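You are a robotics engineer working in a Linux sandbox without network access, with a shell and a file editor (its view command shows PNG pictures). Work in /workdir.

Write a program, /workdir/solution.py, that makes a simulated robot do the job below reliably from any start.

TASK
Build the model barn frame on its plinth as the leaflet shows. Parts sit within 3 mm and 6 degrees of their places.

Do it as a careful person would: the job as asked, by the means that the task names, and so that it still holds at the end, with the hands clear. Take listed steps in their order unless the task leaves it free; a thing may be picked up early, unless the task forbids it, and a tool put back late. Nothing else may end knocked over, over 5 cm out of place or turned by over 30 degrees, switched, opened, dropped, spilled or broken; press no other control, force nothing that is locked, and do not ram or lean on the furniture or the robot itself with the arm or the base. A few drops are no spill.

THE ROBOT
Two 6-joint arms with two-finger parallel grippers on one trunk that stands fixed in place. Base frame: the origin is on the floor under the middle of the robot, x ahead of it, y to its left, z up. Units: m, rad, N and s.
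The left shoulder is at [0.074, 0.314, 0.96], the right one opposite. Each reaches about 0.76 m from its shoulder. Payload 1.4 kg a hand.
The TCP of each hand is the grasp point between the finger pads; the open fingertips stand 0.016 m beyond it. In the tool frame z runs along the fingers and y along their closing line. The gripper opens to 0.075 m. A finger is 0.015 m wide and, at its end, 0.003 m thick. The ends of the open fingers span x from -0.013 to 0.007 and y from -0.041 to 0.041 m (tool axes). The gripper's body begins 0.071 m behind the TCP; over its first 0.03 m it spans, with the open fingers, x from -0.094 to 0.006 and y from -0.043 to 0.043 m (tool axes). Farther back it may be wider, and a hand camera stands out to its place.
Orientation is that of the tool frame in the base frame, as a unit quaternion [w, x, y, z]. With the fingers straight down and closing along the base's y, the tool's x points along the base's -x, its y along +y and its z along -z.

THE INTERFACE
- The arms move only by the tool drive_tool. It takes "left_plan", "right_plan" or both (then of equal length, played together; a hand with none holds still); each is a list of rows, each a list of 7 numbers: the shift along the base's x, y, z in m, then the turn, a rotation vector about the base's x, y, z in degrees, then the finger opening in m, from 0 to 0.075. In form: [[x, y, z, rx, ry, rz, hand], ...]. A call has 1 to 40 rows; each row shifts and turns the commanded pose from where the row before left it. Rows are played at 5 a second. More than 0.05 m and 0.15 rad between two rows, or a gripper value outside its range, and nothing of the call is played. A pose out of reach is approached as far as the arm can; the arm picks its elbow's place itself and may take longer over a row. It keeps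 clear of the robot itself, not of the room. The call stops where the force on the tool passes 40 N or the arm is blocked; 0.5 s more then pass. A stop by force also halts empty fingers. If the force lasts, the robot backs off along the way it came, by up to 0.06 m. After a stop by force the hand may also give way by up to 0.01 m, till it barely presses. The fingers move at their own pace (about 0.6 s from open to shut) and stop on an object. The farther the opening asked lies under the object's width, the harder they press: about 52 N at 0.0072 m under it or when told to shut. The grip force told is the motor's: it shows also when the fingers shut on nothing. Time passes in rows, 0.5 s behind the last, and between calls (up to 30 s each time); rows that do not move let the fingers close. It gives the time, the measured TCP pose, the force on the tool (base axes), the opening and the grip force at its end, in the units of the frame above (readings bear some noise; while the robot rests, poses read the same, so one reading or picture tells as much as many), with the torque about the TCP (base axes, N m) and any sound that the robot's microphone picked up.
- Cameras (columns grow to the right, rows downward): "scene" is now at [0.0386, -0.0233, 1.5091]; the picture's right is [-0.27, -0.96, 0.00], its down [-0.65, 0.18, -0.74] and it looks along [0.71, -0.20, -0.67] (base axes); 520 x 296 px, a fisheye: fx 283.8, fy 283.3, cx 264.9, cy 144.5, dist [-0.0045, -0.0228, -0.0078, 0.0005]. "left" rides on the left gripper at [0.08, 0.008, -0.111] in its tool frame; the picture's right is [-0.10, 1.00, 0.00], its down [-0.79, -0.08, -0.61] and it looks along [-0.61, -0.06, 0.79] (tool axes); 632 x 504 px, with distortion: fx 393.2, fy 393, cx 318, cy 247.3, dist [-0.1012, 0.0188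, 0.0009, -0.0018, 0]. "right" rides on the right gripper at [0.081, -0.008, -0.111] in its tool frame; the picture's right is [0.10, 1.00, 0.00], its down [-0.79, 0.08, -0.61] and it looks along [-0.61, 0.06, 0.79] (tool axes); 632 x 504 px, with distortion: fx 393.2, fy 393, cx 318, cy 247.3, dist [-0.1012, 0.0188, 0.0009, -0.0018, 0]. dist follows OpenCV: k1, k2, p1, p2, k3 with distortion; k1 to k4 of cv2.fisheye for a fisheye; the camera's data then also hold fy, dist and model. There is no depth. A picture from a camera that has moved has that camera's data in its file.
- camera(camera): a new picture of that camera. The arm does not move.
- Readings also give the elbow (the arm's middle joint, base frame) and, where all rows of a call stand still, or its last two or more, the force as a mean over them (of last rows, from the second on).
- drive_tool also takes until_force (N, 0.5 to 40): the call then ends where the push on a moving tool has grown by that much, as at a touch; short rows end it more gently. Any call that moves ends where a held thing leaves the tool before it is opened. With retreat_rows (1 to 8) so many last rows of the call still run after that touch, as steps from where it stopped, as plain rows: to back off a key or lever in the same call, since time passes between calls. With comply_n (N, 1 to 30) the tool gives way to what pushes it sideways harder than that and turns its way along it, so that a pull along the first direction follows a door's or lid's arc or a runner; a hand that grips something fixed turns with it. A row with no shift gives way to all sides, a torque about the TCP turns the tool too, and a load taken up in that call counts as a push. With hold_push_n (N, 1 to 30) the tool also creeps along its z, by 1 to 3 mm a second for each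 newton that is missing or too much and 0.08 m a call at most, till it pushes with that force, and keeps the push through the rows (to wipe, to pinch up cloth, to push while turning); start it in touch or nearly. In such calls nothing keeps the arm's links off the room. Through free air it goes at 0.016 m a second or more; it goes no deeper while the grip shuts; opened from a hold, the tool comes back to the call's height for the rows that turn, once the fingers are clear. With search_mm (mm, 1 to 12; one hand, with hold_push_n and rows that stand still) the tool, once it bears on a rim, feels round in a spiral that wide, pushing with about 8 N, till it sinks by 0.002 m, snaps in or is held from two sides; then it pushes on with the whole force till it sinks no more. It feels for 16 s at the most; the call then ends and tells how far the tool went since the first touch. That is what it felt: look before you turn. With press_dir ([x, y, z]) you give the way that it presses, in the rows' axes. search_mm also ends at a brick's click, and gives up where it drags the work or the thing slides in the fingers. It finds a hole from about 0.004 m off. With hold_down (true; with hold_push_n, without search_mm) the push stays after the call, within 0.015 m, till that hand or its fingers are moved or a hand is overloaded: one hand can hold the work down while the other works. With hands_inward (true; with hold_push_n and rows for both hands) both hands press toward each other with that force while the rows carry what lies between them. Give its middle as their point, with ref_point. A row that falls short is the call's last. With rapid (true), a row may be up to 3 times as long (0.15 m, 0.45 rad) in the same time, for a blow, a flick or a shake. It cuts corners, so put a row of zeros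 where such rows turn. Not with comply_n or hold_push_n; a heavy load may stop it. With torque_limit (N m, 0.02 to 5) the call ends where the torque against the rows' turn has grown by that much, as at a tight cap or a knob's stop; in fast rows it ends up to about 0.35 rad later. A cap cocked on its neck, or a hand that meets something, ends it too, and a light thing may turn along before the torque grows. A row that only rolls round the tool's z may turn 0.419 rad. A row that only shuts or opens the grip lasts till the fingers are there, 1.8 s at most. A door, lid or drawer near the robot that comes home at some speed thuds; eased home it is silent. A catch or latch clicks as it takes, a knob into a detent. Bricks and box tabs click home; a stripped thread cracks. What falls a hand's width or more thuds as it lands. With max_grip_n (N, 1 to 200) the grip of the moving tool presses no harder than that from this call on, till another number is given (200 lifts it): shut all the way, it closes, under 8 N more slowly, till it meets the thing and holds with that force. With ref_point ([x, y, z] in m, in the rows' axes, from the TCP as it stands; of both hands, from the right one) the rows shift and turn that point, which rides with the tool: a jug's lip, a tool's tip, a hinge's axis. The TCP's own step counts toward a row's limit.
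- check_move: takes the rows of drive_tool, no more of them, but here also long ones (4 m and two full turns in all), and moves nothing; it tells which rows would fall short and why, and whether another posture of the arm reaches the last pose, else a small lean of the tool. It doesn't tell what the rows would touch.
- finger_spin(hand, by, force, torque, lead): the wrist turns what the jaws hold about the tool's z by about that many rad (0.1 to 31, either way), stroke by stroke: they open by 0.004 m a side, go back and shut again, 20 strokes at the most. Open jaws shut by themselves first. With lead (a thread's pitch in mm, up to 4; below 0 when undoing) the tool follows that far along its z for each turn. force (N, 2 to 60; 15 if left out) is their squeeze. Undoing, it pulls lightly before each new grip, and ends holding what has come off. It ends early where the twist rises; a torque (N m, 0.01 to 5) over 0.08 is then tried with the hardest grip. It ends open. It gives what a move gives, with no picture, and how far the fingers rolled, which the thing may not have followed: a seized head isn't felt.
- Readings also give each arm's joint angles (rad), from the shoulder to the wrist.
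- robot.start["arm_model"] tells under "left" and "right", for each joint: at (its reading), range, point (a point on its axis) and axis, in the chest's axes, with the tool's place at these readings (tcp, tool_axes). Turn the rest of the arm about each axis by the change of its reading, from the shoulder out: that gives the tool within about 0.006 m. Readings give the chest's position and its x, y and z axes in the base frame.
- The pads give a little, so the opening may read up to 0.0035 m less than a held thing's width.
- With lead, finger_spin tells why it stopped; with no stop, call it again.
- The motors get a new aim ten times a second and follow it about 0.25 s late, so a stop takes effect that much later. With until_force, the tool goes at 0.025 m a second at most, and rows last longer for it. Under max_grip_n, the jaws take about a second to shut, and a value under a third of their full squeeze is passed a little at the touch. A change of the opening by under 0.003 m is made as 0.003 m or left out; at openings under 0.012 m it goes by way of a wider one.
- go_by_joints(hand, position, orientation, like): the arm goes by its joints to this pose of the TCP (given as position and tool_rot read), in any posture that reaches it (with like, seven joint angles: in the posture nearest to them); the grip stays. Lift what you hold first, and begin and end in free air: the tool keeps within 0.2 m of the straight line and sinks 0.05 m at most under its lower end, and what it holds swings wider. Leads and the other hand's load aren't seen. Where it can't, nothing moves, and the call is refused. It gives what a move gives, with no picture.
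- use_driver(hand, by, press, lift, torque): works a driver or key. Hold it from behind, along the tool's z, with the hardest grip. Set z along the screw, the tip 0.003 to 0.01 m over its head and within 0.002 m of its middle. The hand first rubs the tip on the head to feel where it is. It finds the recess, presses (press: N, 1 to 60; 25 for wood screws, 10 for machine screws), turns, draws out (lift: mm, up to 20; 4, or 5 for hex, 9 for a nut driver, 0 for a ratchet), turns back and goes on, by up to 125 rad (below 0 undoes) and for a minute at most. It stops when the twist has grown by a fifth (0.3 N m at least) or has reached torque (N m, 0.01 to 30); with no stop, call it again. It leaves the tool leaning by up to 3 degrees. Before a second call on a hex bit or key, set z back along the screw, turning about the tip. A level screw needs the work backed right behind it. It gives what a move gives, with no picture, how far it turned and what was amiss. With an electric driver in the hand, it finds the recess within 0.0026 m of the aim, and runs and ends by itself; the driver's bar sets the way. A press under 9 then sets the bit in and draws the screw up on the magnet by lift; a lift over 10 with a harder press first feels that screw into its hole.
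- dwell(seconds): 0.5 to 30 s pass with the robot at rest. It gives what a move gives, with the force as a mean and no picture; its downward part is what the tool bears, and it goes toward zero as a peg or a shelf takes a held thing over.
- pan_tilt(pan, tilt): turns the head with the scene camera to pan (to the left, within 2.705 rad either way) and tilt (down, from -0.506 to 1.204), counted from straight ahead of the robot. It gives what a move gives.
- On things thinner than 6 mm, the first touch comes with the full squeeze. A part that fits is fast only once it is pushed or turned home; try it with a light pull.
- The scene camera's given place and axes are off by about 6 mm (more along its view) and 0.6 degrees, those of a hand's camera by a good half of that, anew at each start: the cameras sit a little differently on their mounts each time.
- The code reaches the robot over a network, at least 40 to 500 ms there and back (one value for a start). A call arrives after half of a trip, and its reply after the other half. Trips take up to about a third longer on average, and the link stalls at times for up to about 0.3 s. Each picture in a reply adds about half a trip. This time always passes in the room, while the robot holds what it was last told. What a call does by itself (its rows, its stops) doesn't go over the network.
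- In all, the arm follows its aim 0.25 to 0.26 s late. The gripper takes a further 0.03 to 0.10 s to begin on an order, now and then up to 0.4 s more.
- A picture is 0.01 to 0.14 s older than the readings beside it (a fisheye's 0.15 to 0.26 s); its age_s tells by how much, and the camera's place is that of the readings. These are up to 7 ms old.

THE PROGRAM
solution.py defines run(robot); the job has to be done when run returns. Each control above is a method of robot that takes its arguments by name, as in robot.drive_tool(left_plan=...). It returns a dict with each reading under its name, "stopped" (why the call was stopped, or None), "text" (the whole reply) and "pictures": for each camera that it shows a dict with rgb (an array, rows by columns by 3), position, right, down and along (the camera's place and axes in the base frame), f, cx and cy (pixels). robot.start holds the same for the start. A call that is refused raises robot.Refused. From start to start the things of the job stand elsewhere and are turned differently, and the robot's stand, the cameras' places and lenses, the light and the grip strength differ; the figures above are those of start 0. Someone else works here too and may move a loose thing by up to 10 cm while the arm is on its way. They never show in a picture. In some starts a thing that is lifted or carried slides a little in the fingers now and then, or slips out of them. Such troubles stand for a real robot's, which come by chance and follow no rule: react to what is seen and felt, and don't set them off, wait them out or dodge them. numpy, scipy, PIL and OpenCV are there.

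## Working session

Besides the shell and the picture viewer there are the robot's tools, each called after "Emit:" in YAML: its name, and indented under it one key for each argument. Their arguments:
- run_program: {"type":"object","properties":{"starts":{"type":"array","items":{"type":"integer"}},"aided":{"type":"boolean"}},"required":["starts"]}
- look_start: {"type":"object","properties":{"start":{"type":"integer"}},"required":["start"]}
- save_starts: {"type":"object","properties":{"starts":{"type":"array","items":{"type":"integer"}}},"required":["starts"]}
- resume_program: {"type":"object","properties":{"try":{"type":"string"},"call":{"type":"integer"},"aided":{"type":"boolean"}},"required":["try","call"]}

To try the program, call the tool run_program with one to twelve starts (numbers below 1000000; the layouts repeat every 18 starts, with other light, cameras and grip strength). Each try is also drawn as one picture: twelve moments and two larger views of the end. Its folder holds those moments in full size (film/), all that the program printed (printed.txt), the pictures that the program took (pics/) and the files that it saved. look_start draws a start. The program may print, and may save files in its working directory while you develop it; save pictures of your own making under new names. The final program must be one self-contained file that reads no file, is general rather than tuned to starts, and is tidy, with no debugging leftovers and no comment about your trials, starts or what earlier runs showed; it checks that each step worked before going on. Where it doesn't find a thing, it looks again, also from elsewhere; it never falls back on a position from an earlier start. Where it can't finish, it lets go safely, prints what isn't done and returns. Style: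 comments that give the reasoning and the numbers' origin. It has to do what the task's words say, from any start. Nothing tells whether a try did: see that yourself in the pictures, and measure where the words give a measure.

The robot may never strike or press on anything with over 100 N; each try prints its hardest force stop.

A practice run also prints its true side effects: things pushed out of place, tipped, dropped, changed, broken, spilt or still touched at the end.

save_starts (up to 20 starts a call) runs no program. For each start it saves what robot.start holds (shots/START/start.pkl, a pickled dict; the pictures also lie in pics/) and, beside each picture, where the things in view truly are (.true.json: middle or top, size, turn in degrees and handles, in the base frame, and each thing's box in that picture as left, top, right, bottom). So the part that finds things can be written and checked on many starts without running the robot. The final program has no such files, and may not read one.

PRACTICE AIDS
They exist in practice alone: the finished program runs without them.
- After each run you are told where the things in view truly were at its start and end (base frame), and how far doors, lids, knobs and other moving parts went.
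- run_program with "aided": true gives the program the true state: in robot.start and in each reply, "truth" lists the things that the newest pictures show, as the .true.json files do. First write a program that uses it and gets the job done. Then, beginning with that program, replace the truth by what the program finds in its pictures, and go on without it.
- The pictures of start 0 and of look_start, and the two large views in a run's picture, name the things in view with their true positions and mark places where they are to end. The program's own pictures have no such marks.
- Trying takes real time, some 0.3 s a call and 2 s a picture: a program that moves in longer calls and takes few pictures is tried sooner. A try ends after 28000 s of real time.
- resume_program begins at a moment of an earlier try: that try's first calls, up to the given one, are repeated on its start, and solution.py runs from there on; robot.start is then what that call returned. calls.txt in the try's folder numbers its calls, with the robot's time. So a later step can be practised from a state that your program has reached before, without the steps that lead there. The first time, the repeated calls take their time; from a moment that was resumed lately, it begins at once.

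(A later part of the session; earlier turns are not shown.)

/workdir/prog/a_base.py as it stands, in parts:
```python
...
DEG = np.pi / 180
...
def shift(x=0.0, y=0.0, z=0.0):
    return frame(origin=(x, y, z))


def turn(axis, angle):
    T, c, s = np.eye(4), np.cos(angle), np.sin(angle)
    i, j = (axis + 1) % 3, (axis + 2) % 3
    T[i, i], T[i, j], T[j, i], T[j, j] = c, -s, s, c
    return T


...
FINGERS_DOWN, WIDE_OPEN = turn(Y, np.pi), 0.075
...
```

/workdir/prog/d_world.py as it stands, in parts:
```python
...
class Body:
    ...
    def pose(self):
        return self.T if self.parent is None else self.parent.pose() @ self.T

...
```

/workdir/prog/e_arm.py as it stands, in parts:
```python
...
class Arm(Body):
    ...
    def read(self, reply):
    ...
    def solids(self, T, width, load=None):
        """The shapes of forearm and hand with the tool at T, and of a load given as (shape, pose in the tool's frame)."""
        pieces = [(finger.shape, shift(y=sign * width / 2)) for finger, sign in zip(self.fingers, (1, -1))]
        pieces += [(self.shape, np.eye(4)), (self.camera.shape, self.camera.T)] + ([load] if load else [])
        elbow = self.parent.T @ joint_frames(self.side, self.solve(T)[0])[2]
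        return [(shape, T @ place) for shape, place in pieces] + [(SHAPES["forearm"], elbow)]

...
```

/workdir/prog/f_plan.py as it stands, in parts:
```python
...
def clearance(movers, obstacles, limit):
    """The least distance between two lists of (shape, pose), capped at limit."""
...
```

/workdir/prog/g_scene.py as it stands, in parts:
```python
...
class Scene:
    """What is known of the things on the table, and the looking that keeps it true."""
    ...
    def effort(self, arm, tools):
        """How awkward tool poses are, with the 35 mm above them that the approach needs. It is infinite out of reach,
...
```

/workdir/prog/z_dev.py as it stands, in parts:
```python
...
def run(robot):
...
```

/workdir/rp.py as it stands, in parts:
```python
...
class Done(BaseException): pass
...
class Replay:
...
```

```bash
cd /workdir; cat > z4.py <<'E'
exec(open('rp.py').read())
_i=Scene.inspect
def insp(self,point,seen,arms=None):
    try: return _i(self,point,seen,arms)
    except Setback as e:
        if 'look there' not in str(e): raise
        sys.stdout=sys.__stdout__
        print('point',point,[a.name for a in arms or self.arms])
        for arm, swing, pitch in itertools.product(arms or self.arms, range(-120, 121, 20), range(-10, 51, 10)):
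            T = shift(*point) @ turn(Z, swing * DEG) @ turn(Y, -pitch * DEG) @ FINGERS_DOWN
            T = T @ shift(*-(arm.camera.T[:3, 3] + 0.27 * np.array([-np.sin(22 * DEG), 0, np.cos(22 * DEG)])))
            c=self.effort(arm,T)
            if c<np.inf:
                print(swing,pitch,T[:3,3]*1e3,'%.1f'%c,[(b.kind,round(1e3*d)) for b in self.scenery+self.things+self.bounds for d in [clearance(arm.solids(T, WIDE_OPEN, None),[(b.shape,b.pose())],.03)] if d<.03])
        print(self.bounds[1].shape.corners[0]*1e3,self.bounds[1].shape.corners[1]*1e3, self.bounds[1].pose())
        raise Done()
Scene.inspect=insp
try: run(Replay('runs/023_start218',None))
except Done: pass
E
python z4.py; python pv.py runs/023_start218 4 2>&1 | tail -2; cat pv.py
```

```text
point [0.6 0.4 0.8] ['left']
-60 20 [533.  426.2 876. ] 1.6 [('post', 27), ('post', 25), ('post', 18), ('post', 16)]
-60 30 [522.8 444.  862.4] 1.4 [('post', 27), ('post', 11), ('post', 27), ('post', 7)]
-60 40 [513.9 459.4 845.4] 1.8 [('post', 5), ('post', 11)]
-60 50 [506.6 472.1 825.6] 2.5 [('post', 5), ('post', 16)]
-40 10 [534.1 394.6 885.8] 2.4 [('post', 6)]
-40 20 [516.8 409.1 876. ] 0.7 [('post', 18), ('post', 5), ('post', 20)]
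-40 30 [501.1 422.2 862.4] 1.0 [('post', 8), ('post', 24), ('post', 15), ('post', 12)]
-40 40 [487.5 433.7 845.4] 1.5 [('post', 10), ('post', 10), ('post', 28), ('post', 16)]
-40 50 [476.3 443.1 825.6] 2.2 [('post', 16), ('post', 7), ('post', 20)]
-20 10 [528.6 379.7 885.8] 1.5 [('post', 23), ('post', 20), ('post', 25)]
-20 20 [507.4 387.4 876. ] 0.6 [('post', 23), ('post', 24), ('post', 21), ('post', 16), ('post', 7)]
-20 30 [488.2 394.4 862.4] 0.9 [('post', 24), ('post', 8), ('post', 24), ('post', 24), ('post', 14), ('post', -2)]
-20 40 [471.4 400.5 845.4] 1.4 [('post', 27), ('post', 1), ('post', 6), ('post', 23), ('post', 4)]
-20 50 [457.7 405.5 825.6] 2.2 [('post', 29), ('post', 0), ('post', 4), ('post', 17)]
0 10 [528.6 363.8 885.8] 1.3 [('post', 16), ('post', 22), ('post', 22)]
0 20 [506.1 363.8 876. ] 0.6 [('post', 3), ('post', 20), ('post', 17)]
0 30 [485.5 363.8 862.4] 0.9 [('post', 14), ('post', 20), ('post', 15), ('post', 5), ('post', 20), ('post', 16)]
0 40 [467.7 363.8 845.4] 1.4 [('post', -4), ('post', 19), ('post', 11), ('post', 18), ('post', 21), ('post', 20)]
0 50 [453.1 363.8 825.6] 2.2 [('post', -4), ('post', 19), ('post', 13)]
20 10 [534.  348.9 885.8] 1.6 [('post', 11)]
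20 20 [512.8 341.2 876. ] 0.6 [('post', 27), ('post', 12), ('post', 3)]
20 30 [493.5 334.2 862.4] 0.9 [('post', 7), ('post', 7), ('post', 10)]
20 40 [476.8 328.1 845.4] 1.4 [('post', 20), ('post', -2), ('post', 11), ('post', 22)]
20 50 [463.  323.1 825.6] 2.2 [('post', 20), ('post', -1), ('post', 16)]
40 10 [544.2 336.7 885.8] 2.9 [('post', 8)]
40 20 [526.9 322.2 876. ] 0.7 [('post', 20), ('post', 9)]
40 30 [511.2 309.1 862.4] 0.9 [('post', 15), ('post', 25), ('post', 13), ('post', 16)]
40 40 [497.5 297.6 845.4] 1.4 [('post', -4), ('post', 25), ('post', 17), ('post', 25)]
40 50 [486.3 288.2 825.6] 2.2 [('post', -5), ('post', 19)]
60 20 [546.6 309.2 876. ] 1.1 [('post', 8), ('post', 24)]
60 30 [536.3 291.5 862.4] 1.1 [('post', 25), ('post', -2)]
60 40 [527.4 276.  845.4] 1.5 [('post', 19), ('post', 2)]
60 50 [520.1 263.4 825.6] 2.2 [('post', 18), ('post', 14)]
80 40 [562.9 266.  845.4] 3.9 [('post', 20)]
[[1555.1 -564.3    0. ]
 [ -38.5 -554.6    0. ]
 [1555.1 -564.3  700. ]
 [ -38.5 -554.6  700. ]
 [1555.1 -664.3    0. ]
 [ -38.5 -654.6    0. ]
 [1555.1 -664.3  700. ]
 [ -38.5 -654.6  700. ]] [[1563.2  742.6    0. ]
 [ -30.4  752.3    0. ]
 [1563.2  742.6  700. ]
 [ -30.4  752.3  700. ]
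 [1563.2  842.6    0. ]
 [ -30.4  852.3    0. ]
 [1563.2  842.6  700. ]
 [ -30.4  852.3  700. ]] [[ 1.   0.   0.  -0. ]
 [-0.   1.   0.  -0. ]
 [-0.  -0.   1.   0.7]
 [ 0.   0.   0.   1. ]]

calls 4 pics 1 legs 0 cpu 6
# pv.py run n1 n2 ... : raw pictures of calls
exec(open('rp.py').read())
st,L=load(sys.argv[1]); ims=[]
for n in map(int,sys.argv[2:]):
    e=L[n-1][2]; c=list(e['pictures'])[0]; im=pic(e)[c]['rgb'][...,::-1]
    im=((im/255.)**.7*255).astype(np.uint8)
    if c!='scene': im=im[::-1,::-1]
    im=im.copy(); cv2.putText(im,'%d %s w%.1f'%(n,c,e.get(c+'_grip_width',0)*1e3),(5,20),0,.6,(255,0,255),2); ims.append(im)
sheet(ims,3)
```

View /workdir/runs/023_start218/pics/005_scene.png

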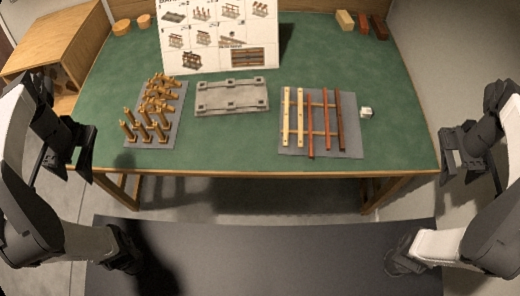

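```bash
cd /workdir; cat prog/a_base.py prog/d_world.py; sed -n 95,185p prog/b_shapes.py; cat shots/200/pics/000_scene.true.json | head -c 900
```

```text
"""Build the model barn frame: six posts, two wall plates, three trusses, two purlins, the ridge and the lantern.

The fits leave about 2 mm of lead-in, while the arms' readings are off by far more. So the program keeps a model
of every part, matches the models' edges to each picture, and lets one Kalman filter estimate the parts' poses
together with the errors of the arms and cameras. Each part is then picked, hovered over its place until the
picture shows it in line, lowered, and checked.

Poses are 4 x 4 matrices in metres. Shapes are written in millimetres, as measured in the hand cameras' pictures.
"""
import collections
import contextlib
import itertools

import cv2
import numpy as np
from scipy.spatial import ConvexHull
from scipy.spatial.transform import Rotation

MM = 1e-3
DEG = np.pi / 180
X, Y, Z = range(3)
RNG = np.random.default_rng(0)
inv = np.linalg.inv
norm = np.linalg.norm


class Setback(Exception):
    """A step did not work; the caller may try it another way."""


# ---------------------------------------------------------------------------------------------------- frames

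def frame(axes=np.eye(3), origin=(0, 0, 0)):
    T = np.eye(4)
    T[:3, :3], T[:3, 3] = axes, origin
    return T


def shift(x=0.0, y=0.0, z=0.0):
    return frame(origin=(x, y, z))


def turn(axis, angle):
    T, c, s = np.eye(4), np.cos(angle), np.sin(angle)
    i, j = (axis + 1) % 3, (axis + 2) % 3
    T[i, i], T[i, j], T[j, i], T[j, j] = c, -s, s, c
    return T


def carry(T, points):
    return np.asarray(points) @ T[:3, :3].T + T[:3, 3]


def rotvec(T):
    return Rotation.from_matrix(T[:3, :3]).as_rotvec()


def nudged(T, step):
    """T moved by step[:3] and turned about its own origin by step[3:], both in its parent's axes."""
    return frame(Rotation.from_rotvec(step[3:]).as_matrix() @ T[:3, :3], T[:3, 3] + step[:3])


def offset(T, goal):
    """The step that nudges T onto goal."""
    return np.r_[goal[:3, 3] - T[:3, 3], rotvec(goal @ inv(T))]


def adjoint(T):
    """Takes a small motion given in the frame T to the same motion about the parent's origin."""
    A = np.zeros((6, 6))
    A[:3, :3] = A[3:, 3:] = T[:3, :3]
    A[:3, 3:] = np.cross(T[:3, 3], T[:3, :3].T).T
    return A


def heading(T):
    return np.arctan2(T[1, 0], T[0, 0])


def unit(v):
    return v / (norm(v, axis=-1, keepdims=True) + 1e-12)


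# ------------------------------------------------------------------------------------------------ kinematics
# Lengths and ranges are those of robot.start["arm_model"], reduced to the six joints that move. The side is +1 for
# the left arm and -1 for the right one.

UPPER_ARM, FOREARM, WRIST_LINK, ELBOW_BEND, SHOULDER_OUT = 0.264, 0.2522, 0.0739, 0.2402, 0.02
WRIST_IN_TOOL = np.array([-0.044, 0, -0.1664])
JOINT_LOW = np.array([-2.583, -1.536, 0.035, -1.536, -1.536, -2.059])
JOINT_HIGH = np.array([2.583, 2.059, 3.054, 1.536, 1.536, 2.059])
JOINT_AXES = (Z, Y, Y, Y, X, Z)
LINKS = (shift(), shift(x=SHOULDER_OUT), shift(z=UPPER_ARM),
         turn(Y, -ELBOW_BEND) @ shift(z=FOREARM) @ turn(Y, ELBOW_BEND), shift(z=WRIST_LINK), shift())
FINGERS_DOWN, WIDE_OPEN = turn(Y, np.pi), 0.075
# Folded out to the sides, the arms leave the head a view of the whole table, and stay clear of the walls.
PARKED = {side: np.array([32 * side, -12, 112, 78, 0, 32 * side]) * DEG for side in (1, -1)}


def shoulder(side):
    return np.array([0.06, 0.3 * side, 0.96])


def joint_frames(side, q):
    frames, T = [], shift(*shoulder(side))
    for link, axis, angle in zip(LINKS, JOINT_AXES, q):
        T = T @ link @ turn(axis, angle)
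        frames.append(T)
    return frames


def tool_at(side, q):
    return joint_frames(side, q)[-1] @ shift(*-WRIST_IN_TOOL)


def joints_for(side, T, zero=0.0):
    """Joint angles for one or many tool poses, and the angle left to the nearest limit (below 0: out of reach).
    The limits hold for the motors, which read zero less than the true joints."""
    R = T[..., :3, :3]
    wx, wy, wz = np.moveaxis(T[..., :3, 3] + R @ WRIST_IN_TOOL - shoulder(side), -1, 0)
    swing = np.arctan2(wy, wx)
    c, s = np.cos(swing)[..., None], np.sin(swing)[..., None]
    out, across = c * R[..., 0, :] + s * R[..., 1, :], c * R[..., 1, :] - s * R[..., 0, :]
    slope = np.arctan2(out[..., 2], R[..., 2, 2]) % (2 * np.pi)
    r, z = np.hypot(wx, wy) - SHOULDER_OUT - WRIST_LINK * np.sin(slope), wz - WRIST_LINK * np.cos(slope)
    cos_elbow = (r * r + z * z - UPPER_ARM ** 2 - FOREARM ** 2) / (2 * UPPER_ARM * FOREARM)
    elbow = np.arccos(np.clip(cos_elbow, -1, 1))
    lift = np.arctan2(r, z) - np.arctan2(FOREARM * np.sin(elbow), UPPER_ARM + FOREARM * np.cos(elbow))
    q = np.stack([swing, lift, elbow + ELBOW_BEND, slope - lift - elbow - ELBOW_BEND,
                  -np.arcsin(np.clip(across[..., 2], -1, 1)), np.arctan2(across[..., 0], across[..., 1])], -1)
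    # A nearly straight elbow counts as a limit too: there a millimetre takes a large turn of the joints.
    motor = q - zero
    straight = 0.9 * (1 - np.maximum(cos_elbow, np.cos(np.maximum(motor[..., 2] - ELBOW_BEND, 0))))
    return q, np.minimum(np.minimum(motor - JOINT_LOW, JOINT_HIGH - motor).min(-1), straight)


# ------------------------------------------------------------------------------------------------- estimation

def spread(mm, degrees):
    """Standard deviations of a pose: along three axes, then about them."""
    return np.r_[np.broadcast_to(mm, 3) * MM, np.broadcast_to(degrees, 3) * DEG]


# How a body fits a picture: its edge points and the share of them found, the same for a beam's ends alone, and the
# verdict from both.
Fit = collections.namedtuple("Fit", "count sides ends share")


class Body:
    """A thing whose pose is kept relative to its parent, so that it follows when the parent is found elsewhere."""

    def __init__(self, world, kind, parent, T, sigma, shape=None):
        self.world, self.kind, self.shape = world, kind, shape or SHAPES.get(kind)
        self.states = world.add(self, len(sigma))
        # A camera's colour cast; the pictures in a row that missed a thing; whether it has to be searched for; and
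        # the evidence that the lantern is not a quarter turn off.
        self.cast, self.misses, self.lost, self.votes, self.fit = np.zeros(3), 0, False, 0, Fit(0, 0, 0, 0)
        self.attach(parent, T, sigma)

    def attach(self, parent, T, sigma, about=None):
        """Forget the pose and start afresh."""
        self.parent, self.T, P = parent, T, self.world.P
        P[self.states], P[:, self.states] = 0, 0
        self.loosen(sigma, about)

    def loosen(self, sigma, about=None):
        """Add doubt, along and about the axes of a frame in the parent; by default the parent's, moved to the body."""
        root = np.diag(sigma) if about is None else adjoint(shift(*-self.T[:3, 3]) @ about) * sigma
        self.world.P[self.states, self.states] += root @ root.T

    def pose(self):
        return self.T if self.parent is None else self.parent.pose() @ self.T

    def middle(self):
        return carry(self.pose(), self.shape.middle)

    def within(self, other):
        return self is other or (self.parent is not None and self.parent.within(other))

    def lever(self):
        """The body's small motion about the base frame's origin, per state of the filter."""
        if self.parent is None:
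            S, above = np.zeros((6, len(self.world.P))), np.eye(4)
        else:
            S, above = self.parent.lever(), self.parent.pose()
        S[:, self.states] = adjoint(above @ shift(*self.T[:3, 3]))
        return S

    def correct(self, step):
        self.T = nudged(self.T, step)


class World:
    """All bodies, and the covariance of their errors."""

    def __init__(self):
        self.bodies, self.P = [], np.zeros((0, 0))

    def add(self, body, count):
        self.bodies.append(body)
        self.P = np.pad(self.P, (0, count))
        return slice(len(self.P) - count, len(self.P))

    def correct(self, step):
        for body in self.bodies:
            if step[body.states].any():
                body.correct(step[body.states])

    def save(self):
        return self.P.copy(), [dict(vars(body)) for body in self.bodies]

    def restore(self, saved):
        self.P = saved[0].copy()
        for body, state in zip(self.bodies, saved[1]):
            vars(body).update(state)

    def observe(self, view, bodies, scenery):
        """Fit the bodies to a picture. Returns a Fit for each."""
        moved, edges = np.zeros(len(self.P)), Edges(view, bodies, scenery)

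        def move_to(step):
            self.correct(step - moved)
            moved[:] = step

        def narrowed(P, information):
            P = np.linalg.solve(np.eye(len(P)) + P @ information, P)
            return (P + P.T) / 2

        # First a wide search for each family of bodies that may lie more than a pixel off, the largest first:
        # what it tells about the camera narrows the search for the next.
        rough = self.P
        families = [(body, np.array([b.within(body) for b in bodies])) for body in self.bodies if body.kind != "table"]
        for body, members in sorted(families, key=lambda family: -family[1][edges.owner].sum()):
            chosen = RNG.permutation(np.repeat(np.arange(len(edges.owner)), members[edges.owner] * (1 + 6 * edges.ends)))[:300]
            if len(chosen) < 25:
                continue
            S, flow = body.lever() - view.camera.lever(), view.flow(edges.points()[chosen])
            rows = np.einsum("ni,nij->nj", edges.normal[chosen], flow)
            H = rows.T @ rows / len(rows)
            if np.trace(H @ S @ rough @ S.T) > 1.2 ** 2:
                motion, score = edges.search(chosen, flow, S @ rough @ S.T)
                if score > 0.3:
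                    rough = narrowed(rough, 8 * S.T @ H @ S)
                    move_to(moved + rough @ (8 * S.T @ H @ motion))
                    if motion @ H @ motion > 3 ** 2:
                        edges = Edges(view, bodies, scenery)

        # Then an iterated Kalman update on all edge points, each good to about a pixel, with outliers damped.
        for width in (2, 1.4, 1, 0.8):
            if width == 1.4:
                edges = Edges(view, bodies, scenery)
            found, weight = edges.measure(width)
            rows = np.einsum("ni,nij->nj", edges.normal, view.flow(edges.points()))
            J, eye = np.zeros((len(rows), len(moved))), view.camera.lever()
            for k in np.unique(edges.owner):
                J[edges.owner == k] = rows[edges.owner == k] @ (bodies[k].lever() - eye)
            found, step = found + J @ moved, moved
            for _ in range(3):
                trust = weight / (1 + (1.5 * (found - J @ step) / width) ** 2)
                information = J.T @ (J * trust[:, None])
                step = narrowed(self.P, information) @ (J.T @ (trust * found))
            move_to(step)
        self.P = narrowed(self.P, information)
        weight, fits = edges.measure(0.8)[1], {}
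        for k, body in enumerate(bodies):
            own, ends = weight[edges.owner == k], weight[(edges.owner == k) & edges.ends]
            # Ends that are where they should be score 0.5 or more, others under 0.2. A held beam shows only one.
            sides, telling = own.sum() / max(len(own), 1), len(ends) >= (3 if body.parent.kind == "hand" else 6)
            fits[body] = Fit(len(own), sides, len(ends), min(sides, ends.mean() + 0.15) if telling else sides)
        return fits


HOLDERS = [(x, y) for x in (-112, -64) for y in (-55, 0, 55)]
RAILS = (0, 55, 110)


def plinth_shape():
    wall = [[r, s * r, z] for r, z in ((15, 14), (15, 30), (9.1, 30), (7.3, 26.8), (7.3, 14)) for s in (-1, 1)]
    return Shape([(block(240, 140, 0, 14), STONE)]
                 + [(w + [x, y, 0], STONE) for x, y in SOCKETS for w in quarters(wall)]
                 + [(block(66, 14, 14, 21.7, x, y), STONE) for x in (-48, 48) for y in (-48, 48)])


def rack_shape():
    wall = box((9, 13), (-13, 13), (8, 24))
    return Shape([(block(280, 180, 0, 8), BOARD)]
                 + [(w + [x, y, 0], OAK) for x, y in HOLDERS for w in quarters(wall)]
                 + [(block(4.6, 48, 8, 17, x + s), OAK) for x in RAILS for s in (-10.4, 10.4)])


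def tray_shape():
    return Shape([(block(260, 260, 0, 8), BOARD)] + [(box((x - 5, x + 5), (-69, 124), (8, 17)), OAK) for x in (-55, 55)])


def leaflet_shape(margin=0):
    """An A3 sheet that leans back by 30 degrees on its stand."""
    return Shape([(prism([(-margin, 0), (152 - margin, 260), (170, 0)], 425 + 2 * margin), PAPER)], spacing=8 * MM)


def post_shape():
    return Shape([(np.vstack([block(14, 14, 1.5, 96), block(11, 11, 0, 2)]), OAK),
                  (turned_part([(3, 96), (3, 112.5), (1.1, 115)]), PINE)])


def truss_shape():
    half = ([(0, 60), (12, 60), (31.2, 43.5), (32.7, 39.3), (32.7, 26.5), (0, 54.5)],      # upper rafter
            [(32.7, 34), (32.7, 26.5), (49.6, 12), (68, 12), (48, 29.1), (41.8, 34)],      # lower rafter, purlin seat
            [(43.3, 28), (48, 28), (48, 43), (45, 43), (43.3, 40)],                        # the purlin's stop
            [(6.3, 57), (12, 57), (12, 69), (8, 69), (6.3, 66)])                           # cheek of the ridge slot
    return Shape([(block(136, 14, 0, 12), OAK), (block(10, 14, 12, 56), OAK)]
                 + [(solid, OAK) for profile in half for solid in quarters(prism(profile, 14), (0, 2))])


def beam_solids(width, height, material):
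    """A beam 232 mm long with a notch under its middle."""
    beside_notch = prism([(7.5, 4.5), (7.5, 2), (9, 0), (116, 0), (116, 4.5)], width)
    return [(solid, material) for solid in [block(232, width, 4, height)] + quarters(beside_notch, (0, 2))]


def lantern_shape():
    leg = prism([(6.4, 9), (6.4, 2.5), (7.9, 0), (13, 0), (13, 9)], 26)
    louvres = [s for z in (13.6, 17.6, 21.6, 25.6) for s in quarters(block(26.1, 16, z, z + 2), (0, 1))]
    return Shape([(block(26, 26, 9, 33), WHITE), (np.vstack([block(30, 30, 33, 34.6), [0, 0, 49]]), SLATE),
                  (turned_part([(1, 0.5), (2.5, 3), (2.5, 9)]), OAK)]
                 + [(solid, WHITE) for solid in quarters(leg, (1, 3))] + [(solid, HOLE) for solid in louvres])


def finger_shape(sign, with_carriage):
    """The finger on the tool's +y or -y side, shut. Only the FINGER solids are exact enough to match edges."""
    cuts = [box((back, 5.3), (-0.5 + 0.054 * (16.2 - z), outer), (z,))
            for z, back, outer in ((16.2, -4.8, 3), (-10, -30.3, 7.5), (-47, -64.5, 23.1), (-60.5, -94, 25))]
    solids = [(np.vstack(cuts[k:k + 2]), material) for k, material in enumerate((FINGER, FINGER, CASING))]
    if with_carriage:
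        solids.append((box((-50, 5), (-34.7, 25), (-75, -62)), CASING))
    return Shape([(corners * [1, sign, 1], material) for corners, material in solids])


def hand_shape():
    """The gripper's rail and body, the wrist motors and the camera's stalk, with a little to spare."""
    return Shape([(box((-75, -12), (-50, 50), (-80, -60)), CASING), (box((-94, 6), (-43, 43), (-105, -71)), CASING),
                  (box((-80, -8), (-36, 36), (-200, -105)), CASING), (box((-125, -80), (-33, 33), (-200, -135)), CASING),
                  (box((-8, 70), (-14, 14), (-135, -116)), CASING)], spacing=5 * MM)


def forearm_shape():
    """In the elbow's frame. It touches a wall that comes within 45 mm of the joint at its end."""
    ball = 48 * unit(box(*[(-1, 0, 1)] * 3))
    return Shape([(np.vstack([ball, ball + [-60, 0, 245]]), CASING)], spacing=0.02)


def stand_shape():
    """The robot's own stand and shoulders, as large as check_move shows that it shuns them."""
    shoulders = [turned_part([(125, 880), (125, 980), (70, 1050)], 60) + [0, y, 0] for y in (-300, 300)]
    return Shape([(solid, CASING) for solid in [box((-200, 215), (-490, 490), (700, 895)), *shoulders]], spacing=0.03)


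SHAPES = {"stand": stand_shape(), "plinth": plinth_shape(), "rack": rack_shape(), "tray": tray_shape(), "leaflet": leaflet_shape(),
          "post": post_shape(), "plate": Shape([(block(224, 14, 0, 10), PINE)] + [hole(x, z) for x in (-96, 0, 96) for z in (10, 0.9)]),
          "truss": truss_shape(), "purlin": Shape(beam_solids(10, 16, RED)),
          "ridge": Shape(beam_solids(12, 22, BROWN) + [hole(0, 22)]), "lantern": lantern_shape(),
          "hand": hand_shape(), "forearm": forearm_shape(), "camera": Shape([(block(30, 30, -30, 2), CASING)])}


{"time_s": 0.0, "things": [{"name": "barn plinth", "centre": [0.612, 0.113, 0.755], "size": [0.24, 0.14, 0.03], "yaw": -84.0, "tilt": 0, "foot_top_z": [0.74, 0.77], "box": [216, 184, 293, 222]}, {"name": "barn post", "centre": [0.445, 0.422, 0.805], "size": [0.014, 0.014, 0.115], "yaw": -91.0, "tilt": 0, "foot_top_z": [0.748, 0.863], "box": [140, 208, 155, 230]}, {"name": "barn post", "centre": [0.444, 0.367, 0.805], "size": [0.014, 0.014, 0.115], "yaw": -91.0, "tilt": 0, "foot_top_z": [0.748, 0.863], "box": [157, 211, 170, 233]}, {"name": "barn post", "centre": [0.443, 0.312, 0.805], "size": [0.014, 0.014, 0.115], "yaw": -91.0, "tilt": 0, "foot_top_z": [0.748, 0.863], "box": [173, 216, 186, 237]}, {"name": "barn post", "centre": [0.493, 0.421, 0.805], "size": [0.014, 0.014, 0.115], "yaw": -91.0, "tilt": 0, "foot_top_z": [0.748, 0.863], "box": [147, 196, 158, 217]}, {"name": "barn post",
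```

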